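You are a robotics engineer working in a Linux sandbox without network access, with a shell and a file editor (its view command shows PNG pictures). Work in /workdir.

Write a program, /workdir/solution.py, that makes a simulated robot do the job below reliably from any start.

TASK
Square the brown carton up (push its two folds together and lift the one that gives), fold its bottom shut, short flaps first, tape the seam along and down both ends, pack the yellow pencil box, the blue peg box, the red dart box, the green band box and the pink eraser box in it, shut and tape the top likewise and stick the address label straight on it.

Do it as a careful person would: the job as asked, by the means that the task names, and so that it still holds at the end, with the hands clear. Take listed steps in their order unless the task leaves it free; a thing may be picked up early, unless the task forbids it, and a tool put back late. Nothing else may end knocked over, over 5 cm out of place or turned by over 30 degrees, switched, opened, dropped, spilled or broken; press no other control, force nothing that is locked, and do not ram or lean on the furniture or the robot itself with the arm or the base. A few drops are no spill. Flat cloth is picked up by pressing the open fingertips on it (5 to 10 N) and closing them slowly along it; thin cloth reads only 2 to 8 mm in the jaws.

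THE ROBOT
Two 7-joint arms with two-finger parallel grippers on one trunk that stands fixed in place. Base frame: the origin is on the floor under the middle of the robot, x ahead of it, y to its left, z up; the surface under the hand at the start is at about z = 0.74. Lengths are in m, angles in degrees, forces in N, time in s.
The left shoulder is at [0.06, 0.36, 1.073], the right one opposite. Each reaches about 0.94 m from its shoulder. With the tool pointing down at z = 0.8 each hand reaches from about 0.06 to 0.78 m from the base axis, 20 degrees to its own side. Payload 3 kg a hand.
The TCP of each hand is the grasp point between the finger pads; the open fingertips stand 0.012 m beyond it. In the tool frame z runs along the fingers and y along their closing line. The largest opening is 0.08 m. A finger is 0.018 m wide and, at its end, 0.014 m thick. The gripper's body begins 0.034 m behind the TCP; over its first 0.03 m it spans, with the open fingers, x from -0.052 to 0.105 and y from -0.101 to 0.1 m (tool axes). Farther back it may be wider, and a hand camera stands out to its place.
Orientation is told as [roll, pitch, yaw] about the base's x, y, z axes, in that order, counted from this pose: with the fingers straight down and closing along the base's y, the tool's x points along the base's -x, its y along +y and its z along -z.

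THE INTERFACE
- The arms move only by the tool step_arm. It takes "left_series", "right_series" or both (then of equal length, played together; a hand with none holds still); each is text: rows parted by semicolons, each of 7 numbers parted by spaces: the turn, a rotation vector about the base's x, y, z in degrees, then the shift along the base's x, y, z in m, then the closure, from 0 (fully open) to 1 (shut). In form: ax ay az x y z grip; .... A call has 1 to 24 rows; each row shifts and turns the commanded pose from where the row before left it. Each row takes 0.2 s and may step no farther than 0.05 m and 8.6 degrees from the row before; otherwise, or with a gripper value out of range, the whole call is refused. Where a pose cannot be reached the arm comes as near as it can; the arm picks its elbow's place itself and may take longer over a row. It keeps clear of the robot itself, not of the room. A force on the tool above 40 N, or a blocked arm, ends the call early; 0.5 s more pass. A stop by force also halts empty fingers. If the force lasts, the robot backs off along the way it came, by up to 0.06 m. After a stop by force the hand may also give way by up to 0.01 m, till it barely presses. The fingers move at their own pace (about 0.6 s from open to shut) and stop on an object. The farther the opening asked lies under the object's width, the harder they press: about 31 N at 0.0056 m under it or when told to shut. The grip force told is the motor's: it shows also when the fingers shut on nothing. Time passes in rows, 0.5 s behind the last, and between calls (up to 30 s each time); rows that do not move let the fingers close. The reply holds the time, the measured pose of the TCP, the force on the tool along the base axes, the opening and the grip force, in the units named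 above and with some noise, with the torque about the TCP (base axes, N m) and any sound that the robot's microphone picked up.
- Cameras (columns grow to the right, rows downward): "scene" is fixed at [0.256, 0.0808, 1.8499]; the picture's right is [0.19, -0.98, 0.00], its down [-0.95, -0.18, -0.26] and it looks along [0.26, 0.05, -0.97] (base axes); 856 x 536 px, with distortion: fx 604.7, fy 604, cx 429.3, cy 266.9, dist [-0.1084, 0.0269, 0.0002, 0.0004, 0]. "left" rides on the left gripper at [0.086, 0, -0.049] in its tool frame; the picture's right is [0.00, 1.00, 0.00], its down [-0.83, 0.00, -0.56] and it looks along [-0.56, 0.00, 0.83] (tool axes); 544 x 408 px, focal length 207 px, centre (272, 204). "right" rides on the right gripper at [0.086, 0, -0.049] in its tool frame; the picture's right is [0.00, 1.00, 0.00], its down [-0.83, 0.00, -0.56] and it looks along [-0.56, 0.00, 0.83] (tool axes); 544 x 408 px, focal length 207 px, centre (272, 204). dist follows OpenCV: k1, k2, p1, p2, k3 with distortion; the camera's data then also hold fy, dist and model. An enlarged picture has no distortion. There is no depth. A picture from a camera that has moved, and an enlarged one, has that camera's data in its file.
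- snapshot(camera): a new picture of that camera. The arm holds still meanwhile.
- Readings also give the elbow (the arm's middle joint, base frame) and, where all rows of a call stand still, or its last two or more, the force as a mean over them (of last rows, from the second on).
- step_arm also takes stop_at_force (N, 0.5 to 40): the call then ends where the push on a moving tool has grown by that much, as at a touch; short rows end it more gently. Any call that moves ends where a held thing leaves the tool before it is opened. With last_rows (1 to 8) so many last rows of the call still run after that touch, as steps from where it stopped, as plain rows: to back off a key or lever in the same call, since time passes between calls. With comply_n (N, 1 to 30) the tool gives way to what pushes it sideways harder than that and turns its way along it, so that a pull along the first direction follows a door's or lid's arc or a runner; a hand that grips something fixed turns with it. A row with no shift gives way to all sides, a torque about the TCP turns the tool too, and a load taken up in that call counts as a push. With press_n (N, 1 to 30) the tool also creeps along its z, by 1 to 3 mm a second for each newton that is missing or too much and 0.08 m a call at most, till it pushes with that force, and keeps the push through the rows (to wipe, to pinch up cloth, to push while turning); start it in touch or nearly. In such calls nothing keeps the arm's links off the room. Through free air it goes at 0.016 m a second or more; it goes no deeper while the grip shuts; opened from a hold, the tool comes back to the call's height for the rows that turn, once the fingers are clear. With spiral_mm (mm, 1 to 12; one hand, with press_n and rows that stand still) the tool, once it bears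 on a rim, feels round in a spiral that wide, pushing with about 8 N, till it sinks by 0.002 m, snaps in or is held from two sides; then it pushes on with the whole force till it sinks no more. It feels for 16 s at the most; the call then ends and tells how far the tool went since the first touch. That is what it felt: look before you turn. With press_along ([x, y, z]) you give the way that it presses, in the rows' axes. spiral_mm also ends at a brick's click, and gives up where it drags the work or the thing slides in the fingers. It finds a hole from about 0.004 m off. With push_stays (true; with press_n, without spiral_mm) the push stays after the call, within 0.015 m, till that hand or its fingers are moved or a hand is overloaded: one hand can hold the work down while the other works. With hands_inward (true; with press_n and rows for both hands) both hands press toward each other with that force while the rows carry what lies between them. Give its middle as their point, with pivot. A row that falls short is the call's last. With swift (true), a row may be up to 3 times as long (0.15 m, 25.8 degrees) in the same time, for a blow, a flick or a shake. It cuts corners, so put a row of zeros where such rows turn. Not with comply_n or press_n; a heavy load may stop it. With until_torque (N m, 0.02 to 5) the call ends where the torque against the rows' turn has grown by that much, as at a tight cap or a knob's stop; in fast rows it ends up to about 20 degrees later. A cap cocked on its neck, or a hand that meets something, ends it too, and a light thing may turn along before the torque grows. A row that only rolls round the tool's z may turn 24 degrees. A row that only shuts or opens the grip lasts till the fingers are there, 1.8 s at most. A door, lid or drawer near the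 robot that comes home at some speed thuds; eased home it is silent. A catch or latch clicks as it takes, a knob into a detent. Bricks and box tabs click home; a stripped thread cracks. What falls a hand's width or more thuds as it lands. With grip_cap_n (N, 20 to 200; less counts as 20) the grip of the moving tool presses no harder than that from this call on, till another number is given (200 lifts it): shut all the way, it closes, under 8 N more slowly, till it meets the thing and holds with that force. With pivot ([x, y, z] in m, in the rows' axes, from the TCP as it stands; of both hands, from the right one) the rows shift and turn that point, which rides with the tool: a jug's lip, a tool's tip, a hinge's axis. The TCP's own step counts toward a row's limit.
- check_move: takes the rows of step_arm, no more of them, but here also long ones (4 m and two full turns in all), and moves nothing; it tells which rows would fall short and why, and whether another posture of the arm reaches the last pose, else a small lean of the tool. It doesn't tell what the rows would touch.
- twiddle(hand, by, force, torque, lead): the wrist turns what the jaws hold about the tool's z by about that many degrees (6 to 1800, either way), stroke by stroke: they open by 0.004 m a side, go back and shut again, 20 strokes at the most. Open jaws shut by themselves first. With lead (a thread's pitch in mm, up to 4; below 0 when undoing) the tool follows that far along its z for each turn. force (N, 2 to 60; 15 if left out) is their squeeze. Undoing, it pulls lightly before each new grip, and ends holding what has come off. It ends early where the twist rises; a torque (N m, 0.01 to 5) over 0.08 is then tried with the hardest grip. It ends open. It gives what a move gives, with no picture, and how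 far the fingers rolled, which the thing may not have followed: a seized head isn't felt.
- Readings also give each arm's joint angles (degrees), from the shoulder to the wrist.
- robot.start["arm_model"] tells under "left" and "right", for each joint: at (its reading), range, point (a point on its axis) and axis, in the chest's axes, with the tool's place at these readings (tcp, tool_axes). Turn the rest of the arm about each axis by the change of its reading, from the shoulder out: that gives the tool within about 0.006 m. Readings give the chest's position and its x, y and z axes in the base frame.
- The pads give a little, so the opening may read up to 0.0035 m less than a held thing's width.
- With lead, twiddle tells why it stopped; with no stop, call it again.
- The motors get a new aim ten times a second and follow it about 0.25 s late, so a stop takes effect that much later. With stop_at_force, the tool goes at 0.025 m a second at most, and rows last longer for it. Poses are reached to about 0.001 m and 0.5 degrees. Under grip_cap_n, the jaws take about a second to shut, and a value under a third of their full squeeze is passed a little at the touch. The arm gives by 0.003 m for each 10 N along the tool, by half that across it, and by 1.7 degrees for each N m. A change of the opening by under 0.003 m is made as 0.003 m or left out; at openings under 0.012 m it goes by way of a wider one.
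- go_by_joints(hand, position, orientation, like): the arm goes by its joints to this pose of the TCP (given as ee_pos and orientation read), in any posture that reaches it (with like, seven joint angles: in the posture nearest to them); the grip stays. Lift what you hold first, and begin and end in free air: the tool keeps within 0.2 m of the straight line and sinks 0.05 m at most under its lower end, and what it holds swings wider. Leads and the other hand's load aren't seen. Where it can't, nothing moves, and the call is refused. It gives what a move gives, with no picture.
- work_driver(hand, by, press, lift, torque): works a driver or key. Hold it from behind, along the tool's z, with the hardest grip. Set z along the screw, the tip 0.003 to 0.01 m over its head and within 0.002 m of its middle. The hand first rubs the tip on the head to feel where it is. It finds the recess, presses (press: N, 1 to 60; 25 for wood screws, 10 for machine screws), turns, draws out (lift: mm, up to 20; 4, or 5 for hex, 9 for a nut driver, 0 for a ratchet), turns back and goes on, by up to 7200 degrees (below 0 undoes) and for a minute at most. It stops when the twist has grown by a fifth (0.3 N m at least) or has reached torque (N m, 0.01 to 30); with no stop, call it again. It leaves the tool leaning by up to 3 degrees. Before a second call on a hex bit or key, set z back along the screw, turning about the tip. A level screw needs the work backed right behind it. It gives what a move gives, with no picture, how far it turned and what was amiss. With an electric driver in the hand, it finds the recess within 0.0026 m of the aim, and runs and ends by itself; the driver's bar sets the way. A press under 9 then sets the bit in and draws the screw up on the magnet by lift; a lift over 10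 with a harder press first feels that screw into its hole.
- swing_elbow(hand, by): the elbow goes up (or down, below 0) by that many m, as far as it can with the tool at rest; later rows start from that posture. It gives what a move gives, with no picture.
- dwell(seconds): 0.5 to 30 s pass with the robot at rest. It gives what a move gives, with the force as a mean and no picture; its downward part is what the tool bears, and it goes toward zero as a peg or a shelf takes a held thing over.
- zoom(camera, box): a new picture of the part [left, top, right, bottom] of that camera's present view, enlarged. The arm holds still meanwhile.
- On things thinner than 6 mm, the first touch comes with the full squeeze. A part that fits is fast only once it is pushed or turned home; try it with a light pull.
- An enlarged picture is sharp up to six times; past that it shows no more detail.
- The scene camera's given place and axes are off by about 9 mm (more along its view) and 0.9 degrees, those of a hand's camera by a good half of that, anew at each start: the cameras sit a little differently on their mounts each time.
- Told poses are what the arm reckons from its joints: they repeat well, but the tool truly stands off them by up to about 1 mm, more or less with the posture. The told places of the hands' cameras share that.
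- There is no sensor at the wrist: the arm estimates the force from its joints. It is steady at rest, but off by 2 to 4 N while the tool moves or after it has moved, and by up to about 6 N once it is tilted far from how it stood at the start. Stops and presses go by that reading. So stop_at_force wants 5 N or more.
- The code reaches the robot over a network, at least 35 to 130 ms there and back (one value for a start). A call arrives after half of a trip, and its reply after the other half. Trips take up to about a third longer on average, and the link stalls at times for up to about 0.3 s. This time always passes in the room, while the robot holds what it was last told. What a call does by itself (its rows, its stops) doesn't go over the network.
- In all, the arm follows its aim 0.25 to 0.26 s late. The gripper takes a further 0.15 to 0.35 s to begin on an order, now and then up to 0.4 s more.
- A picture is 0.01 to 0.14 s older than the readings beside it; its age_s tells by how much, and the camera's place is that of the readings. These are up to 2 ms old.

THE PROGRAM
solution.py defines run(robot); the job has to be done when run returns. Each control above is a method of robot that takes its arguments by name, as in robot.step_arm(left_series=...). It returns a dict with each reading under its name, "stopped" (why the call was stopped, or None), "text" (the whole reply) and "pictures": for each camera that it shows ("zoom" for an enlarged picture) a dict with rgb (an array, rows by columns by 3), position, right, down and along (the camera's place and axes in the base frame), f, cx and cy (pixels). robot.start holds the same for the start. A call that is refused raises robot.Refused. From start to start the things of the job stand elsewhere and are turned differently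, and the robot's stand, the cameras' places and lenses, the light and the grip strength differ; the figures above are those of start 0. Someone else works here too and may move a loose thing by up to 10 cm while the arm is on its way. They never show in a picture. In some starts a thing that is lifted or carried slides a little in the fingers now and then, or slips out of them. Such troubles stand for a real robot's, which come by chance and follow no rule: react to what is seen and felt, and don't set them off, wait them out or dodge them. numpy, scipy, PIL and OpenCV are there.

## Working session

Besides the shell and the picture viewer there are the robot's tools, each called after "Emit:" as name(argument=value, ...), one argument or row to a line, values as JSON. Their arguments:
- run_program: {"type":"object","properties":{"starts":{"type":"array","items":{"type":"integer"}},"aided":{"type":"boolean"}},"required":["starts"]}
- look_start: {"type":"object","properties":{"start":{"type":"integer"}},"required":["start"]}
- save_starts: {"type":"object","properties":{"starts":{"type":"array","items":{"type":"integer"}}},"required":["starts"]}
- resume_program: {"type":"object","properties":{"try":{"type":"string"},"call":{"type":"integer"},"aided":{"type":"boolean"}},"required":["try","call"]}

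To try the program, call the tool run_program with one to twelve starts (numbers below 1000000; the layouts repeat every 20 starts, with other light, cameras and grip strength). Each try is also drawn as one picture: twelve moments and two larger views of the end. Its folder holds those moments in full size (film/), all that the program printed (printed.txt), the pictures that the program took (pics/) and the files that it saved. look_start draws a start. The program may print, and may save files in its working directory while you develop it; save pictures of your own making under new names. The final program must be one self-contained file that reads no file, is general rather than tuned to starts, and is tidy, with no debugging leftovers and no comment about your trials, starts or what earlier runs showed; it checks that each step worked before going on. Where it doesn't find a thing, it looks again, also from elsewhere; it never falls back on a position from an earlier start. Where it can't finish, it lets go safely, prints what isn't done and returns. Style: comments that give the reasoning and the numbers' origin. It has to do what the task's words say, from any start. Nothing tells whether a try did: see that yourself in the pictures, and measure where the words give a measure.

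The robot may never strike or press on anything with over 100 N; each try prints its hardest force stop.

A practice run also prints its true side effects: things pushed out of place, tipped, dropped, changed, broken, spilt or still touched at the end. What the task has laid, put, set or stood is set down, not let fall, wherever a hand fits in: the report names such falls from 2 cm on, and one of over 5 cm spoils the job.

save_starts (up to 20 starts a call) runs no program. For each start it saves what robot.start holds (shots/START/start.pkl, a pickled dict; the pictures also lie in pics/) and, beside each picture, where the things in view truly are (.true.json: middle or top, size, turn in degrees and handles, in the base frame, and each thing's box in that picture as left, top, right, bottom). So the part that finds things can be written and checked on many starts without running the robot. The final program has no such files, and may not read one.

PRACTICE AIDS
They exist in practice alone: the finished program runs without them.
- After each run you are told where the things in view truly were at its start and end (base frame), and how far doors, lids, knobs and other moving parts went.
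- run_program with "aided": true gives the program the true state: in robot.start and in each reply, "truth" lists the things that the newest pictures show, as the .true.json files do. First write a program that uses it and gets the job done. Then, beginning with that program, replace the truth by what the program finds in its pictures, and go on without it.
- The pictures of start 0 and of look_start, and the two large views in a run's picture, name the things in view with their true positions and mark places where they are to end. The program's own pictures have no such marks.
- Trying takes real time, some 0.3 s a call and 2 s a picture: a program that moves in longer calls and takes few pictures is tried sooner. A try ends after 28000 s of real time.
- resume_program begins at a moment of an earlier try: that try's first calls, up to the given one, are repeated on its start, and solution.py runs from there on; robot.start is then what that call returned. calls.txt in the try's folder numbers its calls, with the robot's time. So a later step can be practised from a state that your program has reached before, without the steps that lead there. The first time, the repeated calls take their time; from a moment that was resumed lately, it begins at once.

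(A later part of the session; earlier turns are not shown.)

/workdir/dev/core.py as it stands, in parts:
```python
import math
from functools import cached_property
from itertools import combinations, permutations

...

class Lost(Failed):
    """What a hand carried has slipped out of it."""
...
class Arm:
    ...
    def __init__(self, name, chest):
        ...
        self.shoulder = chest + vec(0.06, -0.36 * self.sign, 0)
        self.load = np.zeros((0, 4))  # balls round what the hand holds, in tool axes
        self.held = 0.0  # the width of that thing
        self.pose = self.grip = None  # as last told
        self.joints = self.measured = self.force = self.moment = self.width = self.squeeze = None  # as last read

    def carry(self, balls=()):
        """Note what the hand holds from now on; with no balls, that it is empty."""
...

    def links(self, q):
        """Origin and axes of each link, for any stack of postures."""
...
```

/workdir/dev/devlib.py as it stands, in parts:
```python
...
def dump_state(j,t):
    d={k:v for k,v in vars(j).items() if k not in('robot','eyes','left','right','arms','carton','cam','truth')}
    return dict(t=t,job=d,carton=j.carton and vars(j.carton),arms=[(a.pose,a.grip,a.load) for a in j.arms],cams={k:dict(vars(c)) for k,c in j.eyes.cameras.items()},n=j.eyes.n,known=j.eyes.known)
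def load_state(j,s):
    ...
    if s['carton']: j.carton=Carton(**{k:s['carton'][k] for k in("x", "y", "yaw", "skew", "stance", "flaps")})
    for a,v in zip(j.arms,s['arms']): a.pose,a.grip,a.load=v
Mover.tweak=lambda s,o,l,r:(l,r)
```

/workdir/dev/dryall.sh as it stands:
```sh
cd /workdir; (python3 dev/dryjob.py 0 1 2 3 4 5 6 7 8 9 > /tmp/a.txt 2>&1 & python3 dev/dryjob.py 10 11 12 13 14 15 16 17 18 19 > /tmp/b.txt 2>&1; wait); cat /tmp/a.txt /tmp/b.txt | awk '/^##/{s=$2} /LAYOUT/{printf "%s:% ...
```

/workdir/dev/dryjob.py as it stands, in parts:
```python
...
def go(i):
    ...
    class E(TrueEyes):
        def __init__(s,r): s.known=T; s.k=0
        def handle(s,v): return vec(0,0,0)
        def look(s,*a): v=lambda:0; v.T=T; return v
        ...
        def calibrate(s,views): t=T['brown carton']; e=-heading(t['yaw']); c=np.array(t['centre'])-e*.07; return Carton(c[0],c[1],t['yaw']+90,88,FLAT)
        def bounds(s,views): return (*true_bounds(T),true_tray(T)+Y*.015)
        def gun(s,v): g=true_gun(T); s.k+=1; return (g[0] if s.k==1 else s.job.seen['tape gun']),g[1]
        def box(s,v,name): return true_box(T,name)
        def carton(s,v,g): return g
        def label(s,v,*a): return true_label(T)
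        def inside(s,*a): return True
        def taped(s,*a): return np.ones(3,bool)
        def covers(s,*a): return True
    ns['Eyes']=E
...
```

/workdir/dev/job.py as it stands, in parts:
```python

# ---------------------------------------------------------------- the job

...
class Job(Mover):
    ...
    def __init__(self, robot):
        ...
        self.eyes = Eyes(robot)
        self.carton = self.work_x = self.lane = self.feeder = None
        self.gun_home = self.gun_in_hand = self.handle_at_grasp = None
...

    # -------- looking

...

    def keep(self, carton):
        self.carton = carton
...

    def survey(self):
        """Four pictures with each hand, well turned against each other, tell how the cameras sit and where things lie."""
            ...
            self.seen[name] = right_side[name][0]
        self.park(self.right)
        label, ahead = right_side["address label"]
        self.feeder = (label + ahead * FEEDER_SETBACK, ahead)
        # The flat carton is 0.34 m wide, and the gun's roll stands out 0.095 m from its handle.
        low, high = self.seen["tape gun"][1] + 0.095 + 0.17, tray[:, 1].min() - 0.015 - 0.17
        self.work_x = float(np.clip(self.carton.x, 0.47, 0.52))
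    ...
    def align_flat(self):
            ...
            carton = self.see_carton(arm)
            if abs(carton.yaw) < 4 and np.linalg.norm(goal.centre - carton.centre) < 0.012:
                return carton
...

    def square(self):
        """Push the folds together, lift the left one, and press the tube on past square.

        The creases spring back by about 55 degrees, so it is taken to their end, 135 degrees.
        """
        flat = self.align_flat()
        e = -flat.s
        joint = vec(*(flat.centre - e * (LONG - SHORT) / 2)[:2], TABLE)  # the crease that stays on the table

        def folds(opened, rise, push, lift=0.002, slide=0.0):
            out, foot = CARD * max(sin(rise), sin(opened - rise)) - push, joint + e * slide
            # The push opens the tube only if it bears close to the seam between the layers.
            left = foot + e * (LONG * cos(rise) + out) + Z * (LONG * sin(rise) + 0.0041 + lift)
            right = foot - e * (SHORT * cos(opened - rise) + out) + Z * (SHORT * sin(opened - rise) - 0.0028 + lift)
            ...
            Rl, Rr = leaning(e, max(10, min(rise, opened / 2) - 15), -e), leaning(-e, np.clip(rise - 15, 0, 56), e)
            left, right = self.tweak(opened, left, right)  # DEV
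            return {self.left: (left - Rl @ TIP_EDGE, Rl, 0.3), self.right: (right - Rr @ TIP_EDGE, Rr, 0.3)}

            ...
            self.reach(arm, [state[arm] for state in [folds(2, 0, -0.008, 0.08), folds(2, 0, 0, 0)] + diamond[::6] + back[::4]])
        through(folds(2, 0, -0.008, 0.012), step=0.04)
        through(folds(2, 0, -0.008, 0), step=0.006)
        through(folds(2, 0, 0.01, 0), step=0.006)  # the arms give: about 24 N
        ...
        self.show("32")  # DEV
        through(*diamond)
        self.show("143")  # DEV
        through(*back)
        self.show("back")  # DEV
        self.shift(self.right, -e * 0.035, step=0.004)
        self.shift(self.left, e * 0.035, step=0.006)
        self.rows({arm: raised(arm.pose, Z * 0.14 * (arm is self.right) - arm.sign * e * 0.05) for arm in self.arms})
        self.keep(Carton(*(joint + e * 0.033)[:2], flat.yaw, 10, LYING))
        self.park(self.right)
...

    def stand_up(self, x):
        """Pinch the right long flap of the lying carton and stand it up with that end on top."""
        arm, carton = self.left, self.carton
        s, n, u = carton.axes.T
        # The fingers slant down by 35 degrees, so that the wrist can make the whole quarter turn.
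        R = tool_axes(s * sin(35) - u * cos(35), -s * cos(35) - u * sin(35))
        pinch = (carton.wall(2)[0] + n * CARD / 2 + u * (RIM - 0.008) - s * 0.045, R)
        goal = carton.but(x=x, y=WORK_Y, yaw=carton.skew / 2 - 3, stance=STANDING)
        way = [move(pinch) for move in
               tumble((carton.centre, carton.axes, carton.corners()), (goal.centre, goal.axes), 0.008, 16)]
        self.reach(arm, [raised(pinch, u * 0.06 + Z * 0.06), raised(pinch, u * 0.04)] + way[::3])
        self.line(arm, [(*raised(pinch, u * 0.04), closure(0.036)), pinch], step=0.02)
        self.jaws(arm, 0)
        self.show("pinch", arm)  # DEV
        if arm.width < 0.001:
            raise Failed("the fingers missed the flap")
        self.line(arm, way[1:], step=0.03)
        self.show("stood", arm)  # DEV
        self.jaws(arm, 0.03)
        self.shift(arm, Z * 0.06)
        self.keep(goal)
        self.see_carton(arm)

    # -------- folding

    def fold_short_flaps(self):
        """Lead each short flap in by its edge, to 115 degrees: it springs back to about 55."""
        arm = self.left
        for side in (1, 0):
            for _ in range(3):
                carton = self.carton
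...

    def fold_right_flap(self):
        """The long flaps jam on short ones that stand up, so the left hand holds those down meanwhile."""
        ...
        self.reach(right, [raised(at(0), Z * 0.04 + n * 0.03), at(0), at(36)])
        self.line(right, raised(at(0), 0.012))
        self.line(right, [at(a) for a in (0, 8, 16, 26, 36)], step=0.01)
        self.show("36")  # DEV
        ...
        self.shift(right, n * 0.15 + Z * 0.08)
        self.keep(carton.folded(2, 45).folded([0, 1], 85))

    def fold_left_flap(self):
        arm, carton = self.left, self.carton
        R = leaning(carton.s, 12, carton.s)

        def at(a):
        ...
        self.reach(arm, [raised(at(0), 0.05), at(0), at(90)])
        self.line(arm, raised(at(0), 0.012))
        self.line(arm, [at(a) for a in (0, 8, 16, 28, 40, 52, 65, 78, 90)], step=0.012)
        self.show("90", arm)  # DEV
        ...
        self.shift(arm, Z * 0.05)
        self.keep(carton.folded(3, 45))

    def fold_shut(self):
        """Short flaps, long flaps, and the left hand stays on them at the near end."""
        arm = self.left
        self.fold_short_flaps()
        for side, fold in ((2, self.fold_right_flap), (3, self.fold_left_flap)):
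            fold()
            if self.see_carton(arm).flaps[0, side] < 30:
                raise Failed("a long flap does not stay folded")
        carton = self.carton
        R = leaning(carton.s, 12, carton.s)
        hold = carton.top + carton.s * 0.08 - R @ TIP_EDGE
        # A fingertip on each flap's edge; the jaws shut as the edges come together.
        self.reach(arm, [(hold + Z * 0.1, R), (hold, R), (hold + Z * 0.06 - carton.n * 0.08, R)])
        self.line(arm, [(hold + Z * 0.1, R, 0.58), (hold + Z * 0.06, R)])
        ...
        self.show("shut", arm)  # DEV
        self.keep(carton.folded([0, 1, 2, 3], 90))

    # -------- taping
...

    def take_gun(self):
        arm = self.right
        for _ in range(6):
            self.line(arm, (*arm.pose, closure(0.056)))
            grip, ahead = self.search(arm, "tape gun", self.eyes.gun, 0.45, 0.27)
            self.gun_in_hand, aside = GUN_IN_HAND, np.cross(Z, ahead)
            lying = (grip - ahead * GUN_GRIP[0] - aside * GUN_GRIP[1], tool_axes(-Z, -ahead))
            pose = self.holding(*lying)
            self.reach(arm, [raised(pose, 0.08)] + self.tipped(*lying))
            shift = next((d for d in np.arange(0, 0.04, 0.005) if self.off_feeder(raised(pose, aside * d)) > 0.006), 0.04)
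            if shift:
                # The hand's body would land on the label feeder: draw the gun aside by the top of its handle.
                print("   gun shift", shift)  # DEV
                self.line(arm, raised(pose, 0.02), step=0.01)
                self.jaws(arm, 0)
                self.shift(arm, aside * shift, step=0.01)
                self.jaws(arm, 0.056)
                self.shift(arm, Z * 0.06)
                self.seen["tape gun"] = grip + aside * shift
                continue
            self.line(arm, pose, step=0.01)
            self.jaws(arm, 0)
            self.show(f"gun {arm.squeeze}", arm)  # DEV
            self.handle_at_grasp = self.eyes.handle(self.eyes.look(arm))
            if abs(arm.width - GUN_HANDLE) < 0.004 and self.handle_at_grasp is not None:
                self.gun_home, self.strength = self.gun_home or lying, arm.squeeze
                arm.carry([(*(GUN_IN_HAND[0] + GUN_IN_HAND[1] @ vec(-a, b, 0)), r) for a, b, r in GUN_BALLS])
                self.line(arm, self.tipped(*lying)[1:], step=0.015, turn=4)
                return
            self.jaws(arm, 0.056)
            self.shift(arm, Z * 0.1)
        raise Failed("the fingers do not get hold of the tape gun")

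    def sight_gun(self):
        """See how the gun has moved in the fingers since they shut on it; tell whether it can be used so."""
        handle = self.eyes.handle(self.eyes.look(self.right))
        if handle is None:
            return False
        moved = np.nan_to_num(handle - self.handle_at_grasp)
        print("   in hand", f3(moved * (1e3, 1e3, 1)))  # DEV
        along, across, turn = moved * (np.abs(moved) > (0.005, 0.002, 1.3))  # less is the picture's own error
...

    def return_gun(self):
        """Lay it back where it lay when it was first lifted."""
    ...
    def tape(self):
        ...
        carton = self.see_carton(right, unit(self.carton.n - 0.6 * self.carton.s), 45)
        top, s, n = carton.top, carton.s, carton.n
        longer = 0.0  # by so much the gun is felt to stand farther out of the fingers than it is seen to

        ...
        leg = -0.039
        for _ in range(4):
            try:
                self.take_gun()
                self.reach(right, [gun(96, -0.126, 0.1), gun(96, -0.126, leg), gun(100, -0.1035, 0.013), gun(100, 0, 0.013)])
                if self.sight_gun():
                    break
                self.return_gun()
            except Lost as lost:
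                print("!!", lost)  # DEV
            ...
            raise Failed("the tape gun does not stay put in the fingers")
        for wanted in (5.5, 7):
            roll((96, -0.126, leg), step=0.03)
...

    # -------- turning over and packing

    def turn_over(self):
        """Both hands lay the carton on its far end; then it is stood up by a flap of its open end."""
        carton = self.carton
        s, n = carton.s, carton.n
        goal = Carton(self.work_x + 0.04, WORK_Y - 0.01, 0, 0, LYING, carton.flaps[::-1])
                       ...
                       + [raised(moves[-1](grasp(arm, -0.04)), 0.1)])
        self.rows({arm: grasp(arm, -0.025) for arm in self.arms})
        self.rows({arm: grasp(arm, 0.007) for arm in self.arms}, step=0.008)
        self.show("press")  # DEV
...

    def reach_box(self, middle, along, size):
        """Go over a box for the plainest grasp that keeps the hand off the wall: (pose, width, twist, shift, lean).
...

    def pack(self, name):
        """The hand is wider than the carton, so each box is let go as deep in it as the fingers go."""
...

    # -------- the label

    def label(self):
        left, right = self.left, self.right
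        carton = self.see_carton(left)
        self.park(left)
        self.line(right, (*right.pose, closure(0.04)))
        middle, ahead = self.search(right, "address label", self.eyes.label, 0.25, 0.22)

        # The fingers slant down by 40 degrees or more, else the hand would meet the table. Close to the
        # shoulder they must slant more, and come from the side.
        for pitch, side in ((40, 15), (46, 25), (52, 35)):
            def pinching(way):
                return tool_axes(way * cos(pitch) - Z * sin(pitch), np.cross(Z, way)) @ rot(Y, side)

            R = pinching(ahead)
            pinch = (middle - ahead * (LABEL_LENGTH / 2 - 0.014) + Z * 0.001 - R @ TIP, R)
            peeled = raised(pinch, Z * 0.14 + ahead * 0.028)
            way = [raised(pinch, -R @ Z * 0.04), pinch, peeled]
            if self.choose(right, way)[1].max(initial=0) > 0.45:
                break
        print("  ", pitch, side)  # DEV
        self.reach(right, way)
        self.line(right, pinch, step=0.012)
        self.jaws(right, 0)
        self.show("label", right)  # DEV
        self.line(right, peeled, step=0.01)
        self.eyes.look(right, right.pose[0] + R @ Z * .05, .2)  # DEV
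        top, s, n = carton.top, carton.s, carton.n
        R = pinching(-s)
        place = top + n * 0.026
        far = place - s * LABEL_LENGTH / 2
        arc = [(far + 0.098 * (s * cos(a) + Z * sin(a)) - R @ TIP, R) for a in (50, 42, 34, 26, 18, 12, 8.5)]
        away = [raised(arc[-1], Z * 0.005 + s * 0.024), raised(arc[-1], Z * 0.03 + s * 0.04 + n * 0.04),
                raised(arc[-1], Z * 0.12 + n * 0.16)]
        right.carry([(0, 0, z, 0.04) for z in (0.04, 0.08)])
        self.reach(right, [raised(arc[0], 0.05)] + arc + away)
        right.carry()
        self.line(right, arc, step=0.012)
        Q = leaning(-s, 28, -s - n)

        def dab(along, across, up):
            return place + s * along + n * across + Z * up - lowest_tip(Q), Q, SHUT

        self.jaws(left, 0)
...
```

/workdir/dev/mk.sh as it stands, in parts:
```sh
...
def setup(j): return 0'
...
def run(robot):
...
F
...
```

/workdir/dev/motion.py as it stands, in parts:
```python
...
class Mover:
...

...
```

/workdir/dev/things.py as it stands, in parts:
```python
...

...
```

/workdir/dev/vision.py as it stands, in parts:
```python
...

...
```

View /workdir/pics/m.png

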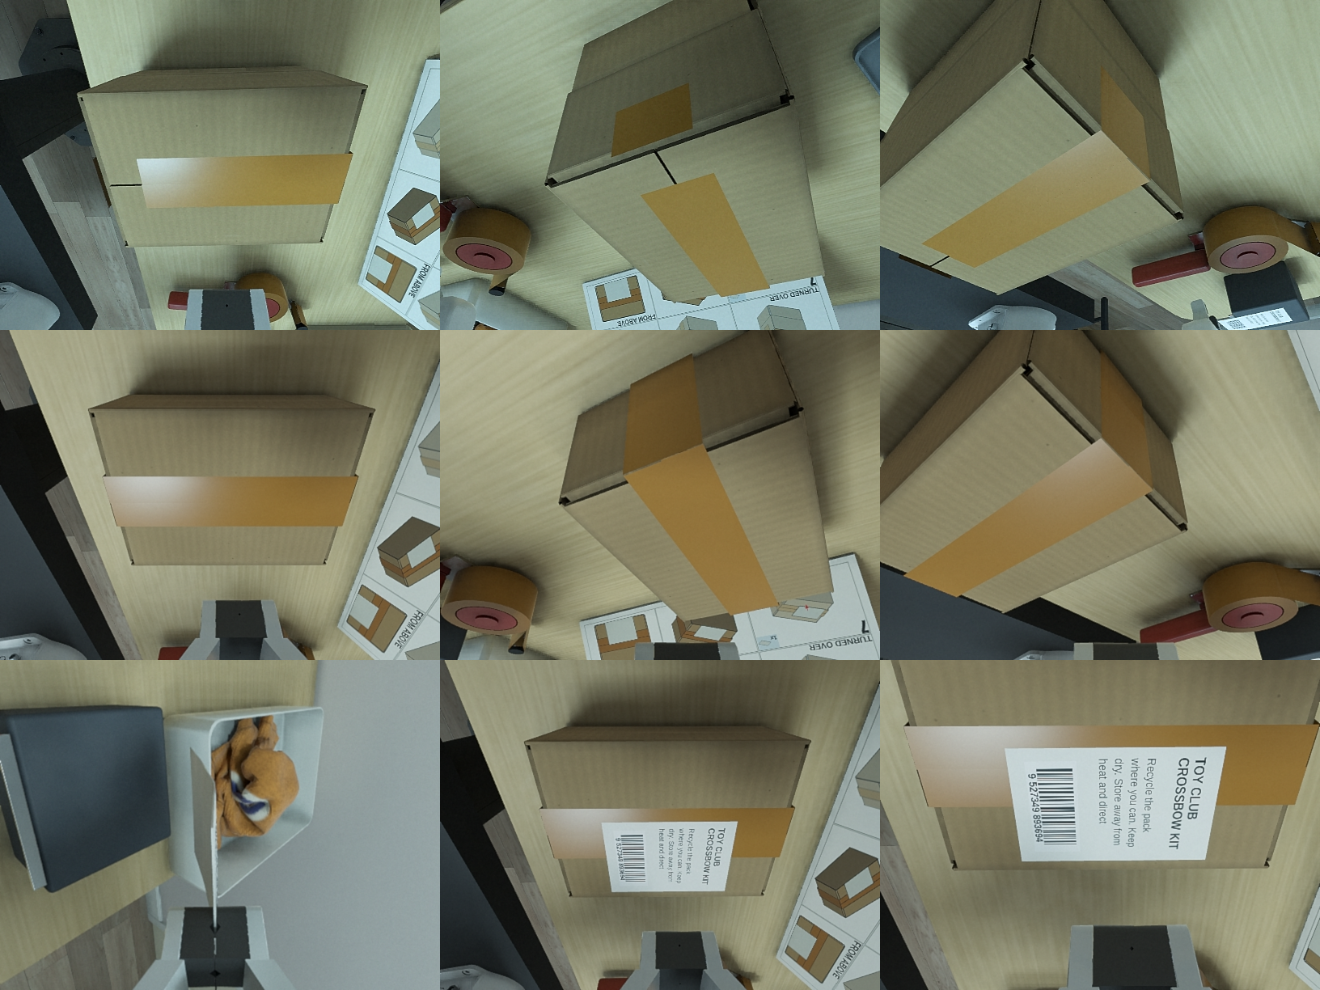

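```bash
cd /workdir; cat > /tmp/tv.py <<'E'
exec(open('/workdir/dev/off.py').read())
def diff(view, spots, across):
    tones = np.dstack([view.tint.real, view.tint.imag, 0.4 * np.log(blurred(view.rgb.mean(2), 1.2) + 4)])
    seen = sample(tones, view.pixels(spots + across * vec(-0.01, 0.01, -0.042, 0.042)[:, None, None]))
    return np.linalg.norm(seen[:2] - seen[2:], axis=2).min(0)
def cart(v):
    a=v.rec.get('answer') or v.rec.get('found'); return old(a)
for run,kk in (('081_start13',(24,)),('080_start5',(21,50)),('080_start0',None),('080_start11',None),('080_start13',None),('077_start0',None),('077_start17',None),('077_start10',None),('077_start2',None)):
    if run[:3]=='081':
        e,V=views(run)
        for k,c in V[9].rec['cams'].items(): vars(e.cameras[k]).update(c)
    else: e,V=calviews(run)
    kk=[i+1 for i,v in enumerate(V) if 'tape' in v.rec['step'] and v.rec['arm']=='left' and v.rec.get('kind')=='carton']
    for k in kk:
        c=cart(V[k-1]); c=c.but(flaps=[[90]*4,c.flaps[1]])
        print(run,k,'top',f3(diff(V[k-1],c.top+np.outer(np.linspace(-.092,.092,12),c.s),c.n),2))
        for j,sg in ((k,1),(k+1,-1)):
            if j<len(V) and 'tape' in V[j].rec['step']: print('      leg',f3(diff(V[j],c.top+sg*c.s*(LONG/2+CARD)-np.outer([.012,.018,.024,.03,.036],Z),c.n),2),'top',f3(diff(V[j],c.top+np.outer(np.linspace(-.092,.092,6),c.s),c.n),2))
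E
python3 /tmp/tv.py
```

```text
081_start13 24 top (0.44,0.45,0.46,0.47,0.40,0.28,0.14,0.11,0.09,0.11,0.01,0.01)
      leg (0.57,0.56,0.56,0.54,0.55) top (0.31,0.36,0.39,0.41,0.44,0.02)
      leg (0.20,0.19,0.17,0.17,0.16) top (0.12,0.20,0.33,0.38,0.40,0.03)
080_start5 21 top (0.43,0.46,0.47,0.49,0.43,0.36,0.24,0.09,0.09,0.11,0.12,0.11)
      leg (0.43,0.40,0.40,0.39,0.38) top (0.46,0.38,0.39,0.43,0.42,0.38)
      leg (0.13,0.12,0.11,0.11,0.10) top (0.08,0.12,0.27,0.37,0.40,0.57)
080_start5 50 top (0.43,0.45,0.45,0.46,0.41,0.31,0.18,0.10,0.09,0.13,0.13,0.10)
      leg (0.38,0.34,0.36,0.33,0.34) top (0.30,0.34,0.39,0.41,0.41,0.42)
      leg (0.23,0.21,0.20,0.21,0.23) top (0.09,0.17,0.32,0.39,0.40,0.70)
080_start0 22 top (0.45,0.45,0.48,0.47,0.41,0.32,0.21,0.10,0.13,0.11,0.10,0.09)
      leg (0.59,0.56,0.56,0.54,0.52) top (0.35,0.36,0.39,0.42,0.41,0.40)
      leg (0.21,0.19,0.18,0.17,0.16) top (0.17,0.24,0.36,0.42,0.43,0.43)
080_start0 51 top (0.43,0.42,0.45,0.45,0.40,0.31,0.21,0.12,0.10,0.09,0.16,0.19)
      leg (0.52,0.46,0.42,0.39,0.36) top (0.34,0.27,0.28,0.31,0.34,0.35)
080_start11 23 top (0.46,0.48,0.48,0.46,0.39,0.28,0.15,0.10,0.09,0.11,0.12,0.08)
      leg (0.61,0.58,0.57,0.58,0.56) top (0.49,0.36,0.39,0.42,0.42,0.41)
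      leg (0.18,0.19,0.19,0.17,0.16) top (0.09,0.20,0.34,0.41,0.41,0.45)
080_start13 27 top (0.45,0.47,0.48,0.48,0.40,0.30,0.14,0.12,0.13,0.08,0.09,0.10)
      leg (0.57,0.57,0.51,0.50,0.48) top (0.32,0.36,0.38,0.41,0.42,0.40)
      leg (0.21,0.18,0.17,0.18,0.19) top (0.09,0.14,0.32,0.38,0.40,0.45)
077_start17 20 top (0.43,0.45,0.46,0.47,0.43,0.33,0.20,0.09,0.08,0.12,0.12,0.10)
      leg (0.50,0.46,0.46,0.45,0.43) top (0.48,0.37,0.38,0.40,0.41,0.39)
      leg (0.19,0.18,0.17,0.16,0.17) top (0.09,0.13,0.26,0.34,0.39,0.43)
077_start17 44 top (0.44,0.44,0.46,0.44,0.38,0.27,0.12,0.10,0.13,0.18,0.15,0.11)
      leg (0.50,0.48,0.49,0.44,0.45) top (0.30,0.34,0.38,0.40,0.39,0.37)
      leg (0.21,0.21,0.21,0.21,0.20) top (0.08,0.16,0.30,0.36,0.38,0.47)
077_start10 20 top (0.46,0.47,0.49,0.45,0.42,0.31,0.16,0.09,0.09,0.10,0.10,0.09)
      leg (0.45,0.44,0.42,0.38,0.39) top (0.39,0.37,0.40,0.42,0.42,0.40)
      leg (0.16,0.17,0.14,0.15,0.14) top (0.09,0.16,0.30,0.38,0.39,0.45)
```

```bash
cd /workdir; cp dev/job.py dev/job_c10.py; cp dev/vision.py dev/vision_c10.py; python3 - <<'E'
import re
def sub(f,a,b,n=1):
    s=open(f).read(); assert s.count(a)>=1,(f,a[:60]); assert n!=1 or s.count(a)==1,(f,'many',a[:60]); open(f,'w').write(s.replace(a,b))
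def between(f,a,b,new):
    s=open(f).read(); i=s.index(a); j=s.index(b,i) if b else len(s); open(f,'w').write(s[:i]+new+s[j:])
C,M,V,J=('dev/%s.py'%k for k in('core','motion','vision','job'))
sub(C,'import math\n','import math\nfrom contextlib import suppress\n')
between(C,'class Lost(Failed)','# ------------------------------------------------','')
sub(C,'''        self.load = np.zeros((0, 4))  # balls round what the hand holds, in tool axes
        self.held = 0.0  # the width of that thing
''','''        self.thing, self.held = None, 0.0  # the name and the width of what the hand holds
        self.load = np.zeros((0, 4))  # balls round it, in tool axes
''')
between(C,'    def carry(self','    def links','''    def carry(self, thing=None, balls=()):
        """Note what the hand holds from now on, or that it is empty."""
        self.thing, self.held, self.load = thing, self.width if thing else 0.0, np.reshape(balls, (-1, 4))

''')
sub(M,'''        self.read(reading)
''','''        self.seen = {}  # where each loose thing was last seen or held
        self.read(reading)
''')
between(M,'            if arm.width < arm.held / 2','        if stopped:\n            raise','''            if arm.thing and (arm.width < arm.held / 2 - 0.002 or arm in moved and "left the tool" in (stopped or "")):
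                thing, self.seen[arm.thing] = arm.thing, vec(*arm.measured[0][:2], TABLE + 0.02)
                arm.carry()
                raise Failed(f"the {thing} has slipped out of the fingers")
''')
# vision
between(V,'    def carton(self, view, guess)','    def bounds','''    def carton(self, view, guesses):
        """The carton near the first guess, or else wherever any guess fits best; and how well it fits."""
        def support(carton):
            return Outline(view, carton.slabs()).support()

        best = (None, 0)
        for guess, wide in [(guesses[0], False)] + [(guess, True) for guess in guesses]:
            shut = guess.flaps.max() > 80  # flaps that are folded right down leave it no skew
            skews = vec(0) if shut or guess.skew > 80 else vec(-1, 0, 1)
            carton = guess.but(skew=0) if shut else guess
            if wide:
                carton = self.place(view, carton, 0.13, range(-60, 61, 4), 8 * skews)
            carton = self.place(view, carton, 0.02, range(-8, 9, 2), np.unique(np.add.outer(9 * skews, 3 * skews)))
            for side in np.flatnonzero((guess.flaps[0] > 20) & (guess.flaps[0] < 80)):
                carton = max((carton.folded(side, a) for a in np.arange(-4, 80, 2)), key=lambda c: (support(c) - CHANCE).sum())
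            carton = self.place(view, carton, 0.004, np.arange(-1.5, 2, 0.5), 1.5 * skews)
            carton = self.settle([view], carton, (2.5, 2))
            best = max(best, (carton, support(carton).mean()), key=lambda found: found[1])
            if best[1] > SURE:
                break
        return best

''')
sub(V,'CHANCE = 0.35\n','''# How well the carton's outline lies on edges, from 0 to 1: a clear line gives about 0.9 and cluttered
# ground about 0.3. A wrong guess can match half of its edges, so only more than that is sure.
CHANCE, LIKELY, SURE = 0.35, 0.45, 0.58
''')
between(V,'        wall = ys[wood','        tray = solid','''        wall = np.median([ys[row].max() for row in wood if row.any()] or [0.51])  # it rises from the table's left edge
        white = solid(np.abs(tint) < 0.08) & (x > 0.58) & (y < wall - 0.02)
        count, parts, sizes, _ = cv2.connectedComponentsWithStats(white.astype(np.uint8))
        leaflet = x[parts == 1 + sizes[1:, cv2.CC_STAT_AREA].argmax()].min() - 0.005 if count > 1 else 0.62
''')
sub(V,'return wall, x[white].min() - 0.005 if white.any() else 0.62, spots[tray.ravel()]','return wall, leaflet, spots[tray.ravel()]')
sub(V,'view.tinted(4, 0.4), TABLE','view.tinted(*GUN_TINT), TABLE')
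sub('dev/things.py','GUN_HANDLE = 0.022','GUN_TINT = (4, 0.4)  # the hue and least depth of its red\nGUN_HANDLE = 0.022')
between(V,'    def inside(self','    def label(','''    def share(self, view, spots, tint):
        """The share of the spots that show a colour."""
        return sample(view.tinted(*tint).astype(np.float32), view.pixels(spots)).mean()

    def inside(self, view, carton, name):
        """Whether a box's colour shows in the carton, over 2 cm² or more."""
        spots = grid(np.arange(-0.09, 0.09, 0.002), np.arange(-0.06, 0.06, 0.002), (-0.015,))
        return self.share(view, carton.centre + spots @ carton.axes.T, BOXES[name][1]) * 0.18 * 0.12 > 2e-4

''')
between(V,'    def label(self','        light =','''    def label(self, view):
        """The middle of the label on its feeder, and the way of its length."""
        z = FEEDER_TOP
''')
between(V,'    def taped(self','    def handle','''    def label_slant(self, view, carton):
        """Degrees between the seam and the outer edge of the label on the carton's right flap."""
        s, n = np.arange(-0.04, 0.04, 0.002), np.arange(0.028, 0.072, 0.0005)  # beside the tape, which may glare
        spots = carton.top + grid(s, n, (0,)) @ carton.axes.T
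        white = sample(np.abs(view.tint), view.pixels(spots)).reshape(len(s), len(n)) < 0.15
        if white.mean() > 0.4:
            return np.degrees(np.arctan(robust_line(s, white.sum(1) * 0.0005, 0.001)[0][0]))

    def taped(self, view, spots, across):
        """Whether each spot differs from the card on both sides of it, as tape does: it is orange, or it glares."""
        tones = np.dstack([view.tint.real, view.tint.imag, 0.4 * np.log(blurred(view.rgb.mean(2), 1.2) + 4)])
        seen = sample(tones, view.pixels(spots + across * vec(-0.01, 0.01, -0.042, 0.042)[:, None, None]))
        return np.linalg.norm(seen[:2] - seen[2:], axis=2).min(0) > 0.055  # bare card varies by up to 0.03

''')
sub(V,"        self.fits = sorted(f[0] for f in fits)  # DEV\n","",2)
# job
between(J,'        self.carton = self.work_x','    # -------- looking','''        self.carton, self.others = None, ()  # as it is expected, and as it may be if a move has gone wrong
        self.carton_view = self.work_x = self.lane = self.feeder = None
        self.gun_home = self.gun_in_hand = self.handle_at_grasp = self.box_home = None
        self.strength = 20.0  # the right hand's squeeze in N: a weak one, till it has been read

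''')
between(J,'    def keep(self','    def survey','''    def keep(self, carton, *others):
        self.carton, self.others = carton, others
        corners = carton.corners()
        self.blocks["carton"] = (corners.min(0), corners.max(0))
        return carton

    def see_carton(self, arm, side=None, slant=25):
        """Measure the carton. A doubtful fit counts where it was expected, or where it shows from two sides."""
        expected = self.carton
        if expected.skew > 80:
            point, side, slant, distance, size = expected.centre, -X, 20, 0.3, 0.55
        elif expected.stance != STANDING:  # its open end tells the most
            point, side, slant, distance, size = expected.centre + expected.u * 0.05, -X, 45, 0.32, 0.55
        else:
            point, distance, size = vec(expected.x, expected.y, expected.corners()[:, 2].max() - 0.04), 0.25, 0.44
            side = arm.sign * expected.n if side is None else side
        earlier = [expected]
        for turn, more in ((0, 0), (35 * arm.sign, 0.04), (-35 * arm.sign, 0.08), (0, 0.12)):
            try:
                self.carton_view = self.view(arm, point, rot(Z, turn) @ side, slant, distance + more, size + 3 * more)
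            except NoWay:
                continue
            found, fit = self.eyes.carton(self.carton_view, [earlier[-1], *earlier[:-1][:1], *self.others])
            if fit > SURE or fit > LIKELY and any(found.is_near(carton, 0.012, 4) for carton in earlier):
                return self.keep(found)
            earlier += [found] * (fit > LIKELY)
        raise Failed(f"no {expected.stance} carton is to be seen")

''')
sub('dev/things.py','    def folded(self','''    def is_near(self, other, distance, degrees):
        return self.stance == other.stance and np.linalg.norm(self.centre - other.centre) < distance \\
            and abs(wrap(self.yaw - other.yaw, 180)) < degrees

    def folded(self''')
sub(J,'''            if abs(carton.yaw) < 4 and np.linalg.norm(goal.centre - carton.centre) < 0.012:''','''            if carton.is_near(goal, 0.012, 4):''')
between(J,'    def square(self)','        e = -flat.s','''    def square(self):
        if self.carton.skew > 35:
            self.open_tube(self.align_flat())
            self.park(self.right)
            if self.see_carton(self.left).skew > 35:
                raise Failed("the carton has sprung back")

    def open_tube(self, flat):
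        """Push the folds together, lift the left one, and press the tube on past square.

        The creases spring back by about 55 degrees, so it is taken to their end, 135 degrees.
        """
''')
sub(J,'''            left, right = self.tweak(opened, left, right)  # DEV
''','')
sub(J,'''        through(folds(2, 0, -0.008, 0.012), step=0.04)
''','''        self.keep(Carton(*(joint + e * 0.037)[:2], flat.yaw, 15, LYING), flat, flat.but(skew=0), flat.but(skew=64))
        through(folds(2, 0, -0.008, 0.012), step=0.04)
''')
sub(J,'''        through(*diamond)
''','''        try:
            through(*diamond)
        except Failed as failure:  # a fold that rides up a finger can jam there; backing off frees it
            print("!! diamond", failure)  # DEV
            apart = [np.linalg.norm(state[self.left][0] - self.left.pose[0]) for state in diamond]
            through(*diamond[np.argmin(apart):])
''')
between(J,'        self.keep(Carton(*(joint + e * 0.033)','    # -------- folding','''
    def stand_up(self, x):
        """Pinch the right flap of the carton's open end, and stand it at the place of work with that end on top."""
        arm, carton = self.left, self.carton
        goal = carton.but(x=x, y=WORK_Y, yaw=carton.skew / 2 - 3, stance=STANDING)
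        if carton.is_near(goal, 0.025, 12):
            return
        # Lying on a long wall, it has a short flap on the right, which is to become the far one.
        on_long_wall, u = carton.stance == FLAT, carton.u
        middle, _, inward, length, crease = carton.wall(0 if on_long_wall else 2)
        down, axes = (-carton.m, goal.axes * vec(-1, -1, 1)) if on_long_wall else (carton.s, goal.axes)
        # The fingers slant down by 35 degrees, so that the wrist can make the whole quarter turn.
        R = tool_axes(down * sin(35) - u * cos(35), -down * cos(35) - u * sin(35))
        pinch = (middle - inward * CARD / 2 + u * (crease + FLAP - 0.008) - down * (length / 2 - 0.055), R)
        way = [move(pinch) for move in tumble((carton.centre, carton.axes, carton.corners()), (goal.centre, axes), 0.008, 16)]
        self.reach(arm, [raised(pinch, u * 0.06 + Z * 0.06), raised(pinch, u * 0.04)] + way[::3])
        self.line(arm, [(*raised(pinch, u * 0.04), closure(0.036)), pinch], step=0.02)
        self.jaws(arm, 0)
        self.show("pinch", arm)  # DEV
        if arm.width < 0.001:
            raise Failed("the fingers have missed the flap")
        self.keep(goal, carton)
        self.line(arm, way[1:], step=0.03)
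        self.show("stood", arm)  # DEV
        self.jaws(arm, 0.03)
        self.shift(arm, Z * 0.06)
        if not self.see_carton(arm).is_near(goal, 0.025, 12):
            raise Failed("the carton does not stand where it should")

''')
between(J,'    def fold_short_flaps','    def fold_right_flap','''    def fold_short_flap(self, side):
        """Lead a short flap in by its edge, to 115 degrees: it springs back to about 55."""
        arm, carton = self.left, self.carton
        start, inward, R = carton.flaps[0, side], carton.wall(side)[2], tool_axes(-Z, -carton.n)

        def at(a):
            if a <= 90:
                return flap_edge(carton, side, -0.015, a) - inward * 0.004 - R @ TIP, R, SHUT
            # Past level the tip's rear edge bears on the flap's face.
            return flap_edge(carton, side, -0.015, a, FLAP - 0.018) + inward * 0.014 - R @ TIP, R, SHUT

        self.reach(arm, [raised(at(start), 0.04), at(start), at(115)])
        self.keep(carton.folded(side, 55))
        self.line(arm, raised(at(start), 0.012))
        self.line(arm, [at(start)] + [at(a) for a in (8, 16, 28, 40, 52, 65, 78, 90, 100, 108, 115) if a > start + 4], step=0.012)
        self.show("short", arm)  # DEV
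        # Back along the arc: lifted straight, the tip would drag the carton.
        self.line(arm, [at(a) for a in (100, 90, 75, 60, 45)] + [raised(at(45), 0.045)], step=0.02)

''')
sub(J,'''        self.line(right, raised(at(0), 0.012))
''','''        self.keep(carton.folded(2, 45).folded([0, 1], 85), carton.folded(2, 45))
        self.line(right, raised(at(0), 0.012))
''')
sub(J,'''        self.keep(carton.folded(2, 45).folded([0, 1], 85))
''','')
sub(J,'''        self.keep(carton.folded(3, 45))
''','')
sub(J,'''        self.line(arm, raised(at(0), 0.012))
''','''        self.keep(carton.folded(3, 45))
        self.line(arm, raised(at(0), 0.012))
''')
between(J,'    def fold_shut','        R = leaning(carton.s, 12, carton.s)\n        hold','''    def fold_shut(self):
        """Short flaps first. Each must stay at least so far in that the next can be folded over it."""
        for side, least, fold in ((1, 45, lambda: self.fold_short_flap(1)), (0, 45, lambda: self.fold_short_flap(0)),
                                  (2, 30, self.fold_right_flap), (3, 30, self.fold_left_flap)):
            if self.carton.flaps[0, side] < least:
                fold()
                if self.see_carton(self.left).flaps[0, side] < least:
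                    raise Failed("a flap does not stay folded")

    def hold_shut(self):
        """Press both long flaps down at the near end; the left hand stays there."""
        arm, carton = self.left, self.carton
''')
sub(J,'''        self.keep(carton.folded([0, 1, 2, 3], 90))
''','')
between(J,'    def take_gun','    def sight_gun','''    def take_gun(self):
        arm = self.right
        self.line(arm, (*arm.pose, closure(0.056)))
        self.gun_in_hand = GUN_IN_HAND
        for _ in range(4):
            grip, ahead = self.search(arm, "tape gun", self.eyes.gun, 0.45, 0.27)
            aside = np.cross(Z, ahead)
            lying = (grip - ahead * GUN_GRIP[0] - aside * GUN_GRIP[1], tool_axes(-Z, -ahead))
            pose = self.holding(*lying)
            self.reach(arm, [raised(pose, 0.08)] + self.tipped(*lying))
            self.line(arm, raised(pose, 0.04), step=0.02)
            handle = grip + Z * GUN_HANDLE / 2 + np.outer(np.linspace(-0.08, 0.01, 20), ahead)
            if self.eyes.share(self.eyes.look(arm), handle, GUN_TINT) < 0.85:  # it has been moved meanwhile
                print("!! gun moved")  # DEV
                self.shift(arm, Z * 0.06)
                continue
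            shift = next((d for d in np.arange(0, 0.04, 0.005) if self.off_feeder(raised(pose, aside * d)) > 0.006), 0.04)
            if not shift:
                break
            # The hand's body would land on the label feeder: draw the gun aside by the top of its handle.
            print("   gun shift", shift)  # DEV
            self.line(arm, raised(pose, 0.02), step=0.01)
            self.jaws(arm, 0)
            self.shift(arm, aside * shift, step=0.01)
            self.jaws(arm, 0.056)
            self.shift(arm, Z * 0.06)
            self.seen["tape gun"] = grip + aside * shift
        else:
            raise Failed("the hand finds no room at the tape gun")
        self.line(arm, pose, step=0.01)
        self.jaws(arm, 0)
        self.show(f"gun {arm.squeeze}", arm)  # DEV
        self.handle_at_grasp = self.eyes.handle(self.eyes.look(arm))
        if abs(arm.width - GUN_HANDLE) > 0.004 or self.handle_at_grasp is None:
            raise Failed("the fingers have missed the tape gun's handle")
        self.gun_home, self.strength = self.gun_home or lying, arm.squeeze
        arm.carry("tape gun", [(*(GUN_IN_HAND[0] + GUN_IN_HAND[1] @ vec(-a, b, 0)), r) for a, b, r in GUN_BALLS])
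        self.line(arm, self.tipped(*lying)[1:], step=0.015, turn=4)

''')
between(J,'    def return_gun','        top, s, n = carton.top, carton.s, carton.n\n        longer','''    def put_back(self, arm):
        """Lay the gun or a box back where it lay when it was lifted."""
        is_gun = arm.thing == "tape gun"
        way = self.tipped(*self.gun_home)[::-1] if is_gun else [raised(self.box_home, 0.12), self.box_home]
        self.reach(arm, way + [raised(way[-1], 0.09)])
        self.line(arm, way[1:], step=0.015, turn=4)
        self.show("laid", arm)  # DEV
        self.seen[arm.thing], self.gun_home = arm.pose[0], None
        arm.carry()
        self.jaws(arm, arm.width + 0.034)
        self.shift(arm, Z * 0.09)

    def tape(self):
        """Roll one strip up the far end, along the seam and down the near end, and cut it there."""
        left, right = self.left, self.right
        self.hold_shut()
        ajar = self.carton.folded([2, 3], 45)
        self.keep(ajar.folded([0, 1, 2, 3], 90))
        carton = self.see_carton(right, unit(ajar.n - 0.6 * ajar.s), 45)
        self.keep(carton, carton.but(flaps=ajar.flaps))
''')
between(J,'        for _ in range(4):\n            try:\n                self.take_gun()','        for wanted in','''        self.take_gun()
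        self.reach(right, [gun(96, -0.126, 0.1), gun(96, -0.126, leg), gun(100, -0.1035, 0.013), gun(100, 0, 0.013)])
        if not self.sight_gun():
            raise Failed("the tape gun has shifted in the fingers")
''')
between(J,'        self.return_gun()\n        self.check_tape()','    # -------- turning over','''        self.put_back(right)
        self.check_tape()

    def check_tape(self):
        """The flaps must stay down, and the strip must show all along the seam and on both ends."""
        arm = self.left
        carton = self.see_carton(arm)
        top, s, n = carton.top, carton.s, carton.n
        seam = top + np.outer(np.linspace(-0.092, 0.092, 12), s)
        covered = self.eyes.taped(self.carton_view, seam, n)
        for end, name, turns in ((s, "near", (-27, -45, -10)), (-s, "far", (50, 60, 40))):
            leg = top + end * (LONG / 2 + CARD) - np.outer((0.012, 0.02, 0.028), Z)
            for turn in turns:
                with suppress(NoWay):
                    view = self.view(arm, top + end * 0.09, rot(Z, turn) @ end, 45, 0.2, 0.3)
                    covered |= self.eyes.taped(view, seam, n)  # where it glares from one side, it shows from another
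                    if self.eyes.taped(view, leg, n).all():
                        break
            else:
                raise Failed(f"no tape shows on the {name} end")
        if carton.flaps[0].min() < 80 or not covered.all():
            raise Failed("the tape does not cover the whole seam")

''')
sub(J,'''    def turn_over(self):
        """Both hands lay the carton on its far end; then it is stood up by a flap of its open end."""
        carton = self.carton
''','''    def lay_down(self):
        """Both hands tip the carton onto its far wall, which brings its open end toward the robot."""
        carton = self.carton
        if carton.stance == LYING:
            return
''')
sub(J,'''        self.rows({arm: grasp(arm, -0.025) for arm in self.arms})
''','''        self.keep(goal, carton)
        self.rows({arm: grasp(arm, -0.025) for arm in self.arms})
''')
between(J,'''        self.keep(goal)
        self.park(self.right)''','    def reach_box','''        self.park(self.right)
        if self.see_carton(self.left).stance != LYING:
            raise Failed("the carton has not tipped over")

''')
between(J,'    def pack(self','    # -------- the label','''    def take_box(self, name):
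        """Grip a box; tell by how much the grip is off its middle, and how far the hand leans."""
        arm = self.left
        self.line(arm, (*arm.pose, OPEN))
        middle, along, size = self.search(arm, name, lambda view: self.eyes.box(view, name), 0.25, 0.22, 70)
        pose, width, twist, shift, lean = self.reach_box(middle, along, size)
        print("  ", twist, shift, lean)  # DEV
        self.line(arm, (*raised(pose, 0.04), closure(width + 0.026 + abs(twist) / 2000)))
        again = self.eyes.box(self.eyes.look(arm), name)
        if again is None or np.linalg.norm((again[0] - middle)[:2]) > 0.008:
            raise Failed(f"the {name} has been moved")
        self.line(arm, pose, step=0.01)
        self.jaws(arm, 0)
        self.show(name, arm)  # DEV
        if arm.width < width - 0.006:
            raise Failed(f"the fingers have missed the {name}")
        arm.carry(name, [(x - shift, 0, 0.01, 0.028) for x in (-0.03, 0, 0.03)])
        self.box_home = pose
        self.shift(arm, Z * 0.2, step=0.03)
        return shift, lean

    def pack(self, name):
        """The hand is wider than the carton, so each box is let go as deep in it as the fingers go."""
        arm, carton = self.left, self.carton
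        if self.eyes.inside(self.carton_view, carton, name):
            return
        shift, lean = self.take_box(name)
        R = rot(Z, bearing(-carton.n) - bearing(arm.pose[1][:, 0])) @ arm.pose[1]
        drop = (carton.centre + carton.s * BOXES[name][2] - carton.n * shift + Z * (0.086 + 0.0012 * lean), R)
        self.reach(arm, [raised(drop, 0.09), drop])
        self.eyes.look(arm)  # DEV
        self.line(arm, drop, step=0.015)
        arm.carry()
        self.jaws(arm, arm.width + 0.008)
        self.show("let go", arm)  # DEV
        self.shift(arm, Z * 0.08)
        self.seen[name], carton = carton.centre, self.see_carton(arm)
        if not self.eyes.inside(self.carton_view, carton, name):
            raise Failed(f"the {name} is not in the carton")

''')
between(J,'    def label(self)','        Q = leaning(-s, 28','''    def take_label(self):
        """Pinch the label's free end, and peel it up off its feeder."""
        arm = self.right
        self.park(self.left)
        self.line(arm, (*arm.pose, closure(0.04)))
        middle, ahead = self.search(arm, "address label", self.eyes.label, 0.25, 0.22)
        # The fingers slant down by 40 degrees or more, else the hand would meet the table. Close to the
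        # shoulder they must slant more, and come from the side.
        for pitch, side in ((40, 15), (46, 25), (52, 35)):
            R = tool_axes(ahead * cos(pitch) - Z * sin(pitch), np.cross(Z, ahead)) @ rot(Y, side)
            pinch = (middle - ahead * (LABEL_LENGTH / 2 - 0.014) + Z * 0.001 - R @ TIP, R)
            peeled = raised(pinch, Z * 0.14 + ahead * 0.028)
            way = [raised(pinch, -R @ Z * 0.04), pinch, peeled]
            if self.choose(arm, way)[1].max(initial=0) > 0.45:
                break
        print("  ", pitch, side)  # DEV
        self.reach(arm, way)
        self.line(arm, pinch, step=0.012)
        self.jaws(arm, 0)
        self.show("label", arm)  # DEV
        self.line(arm, peeled, step=0.01)
        self.eyes.look(arm)  # DEV
        arm.carry("address label", [(0, 0, z, 0.04) for z in (0.04, 0.08)])
        self.label_axes = rot(Z, -bearing(ahead)) @ R

    def label(self):
        """Lay the label along the seam from its far end on; the left hand pins that end, then dabs it down."""
        left, right, carton = self.left, self.right, self.carton
        if not right.thing:
            self.take_label()
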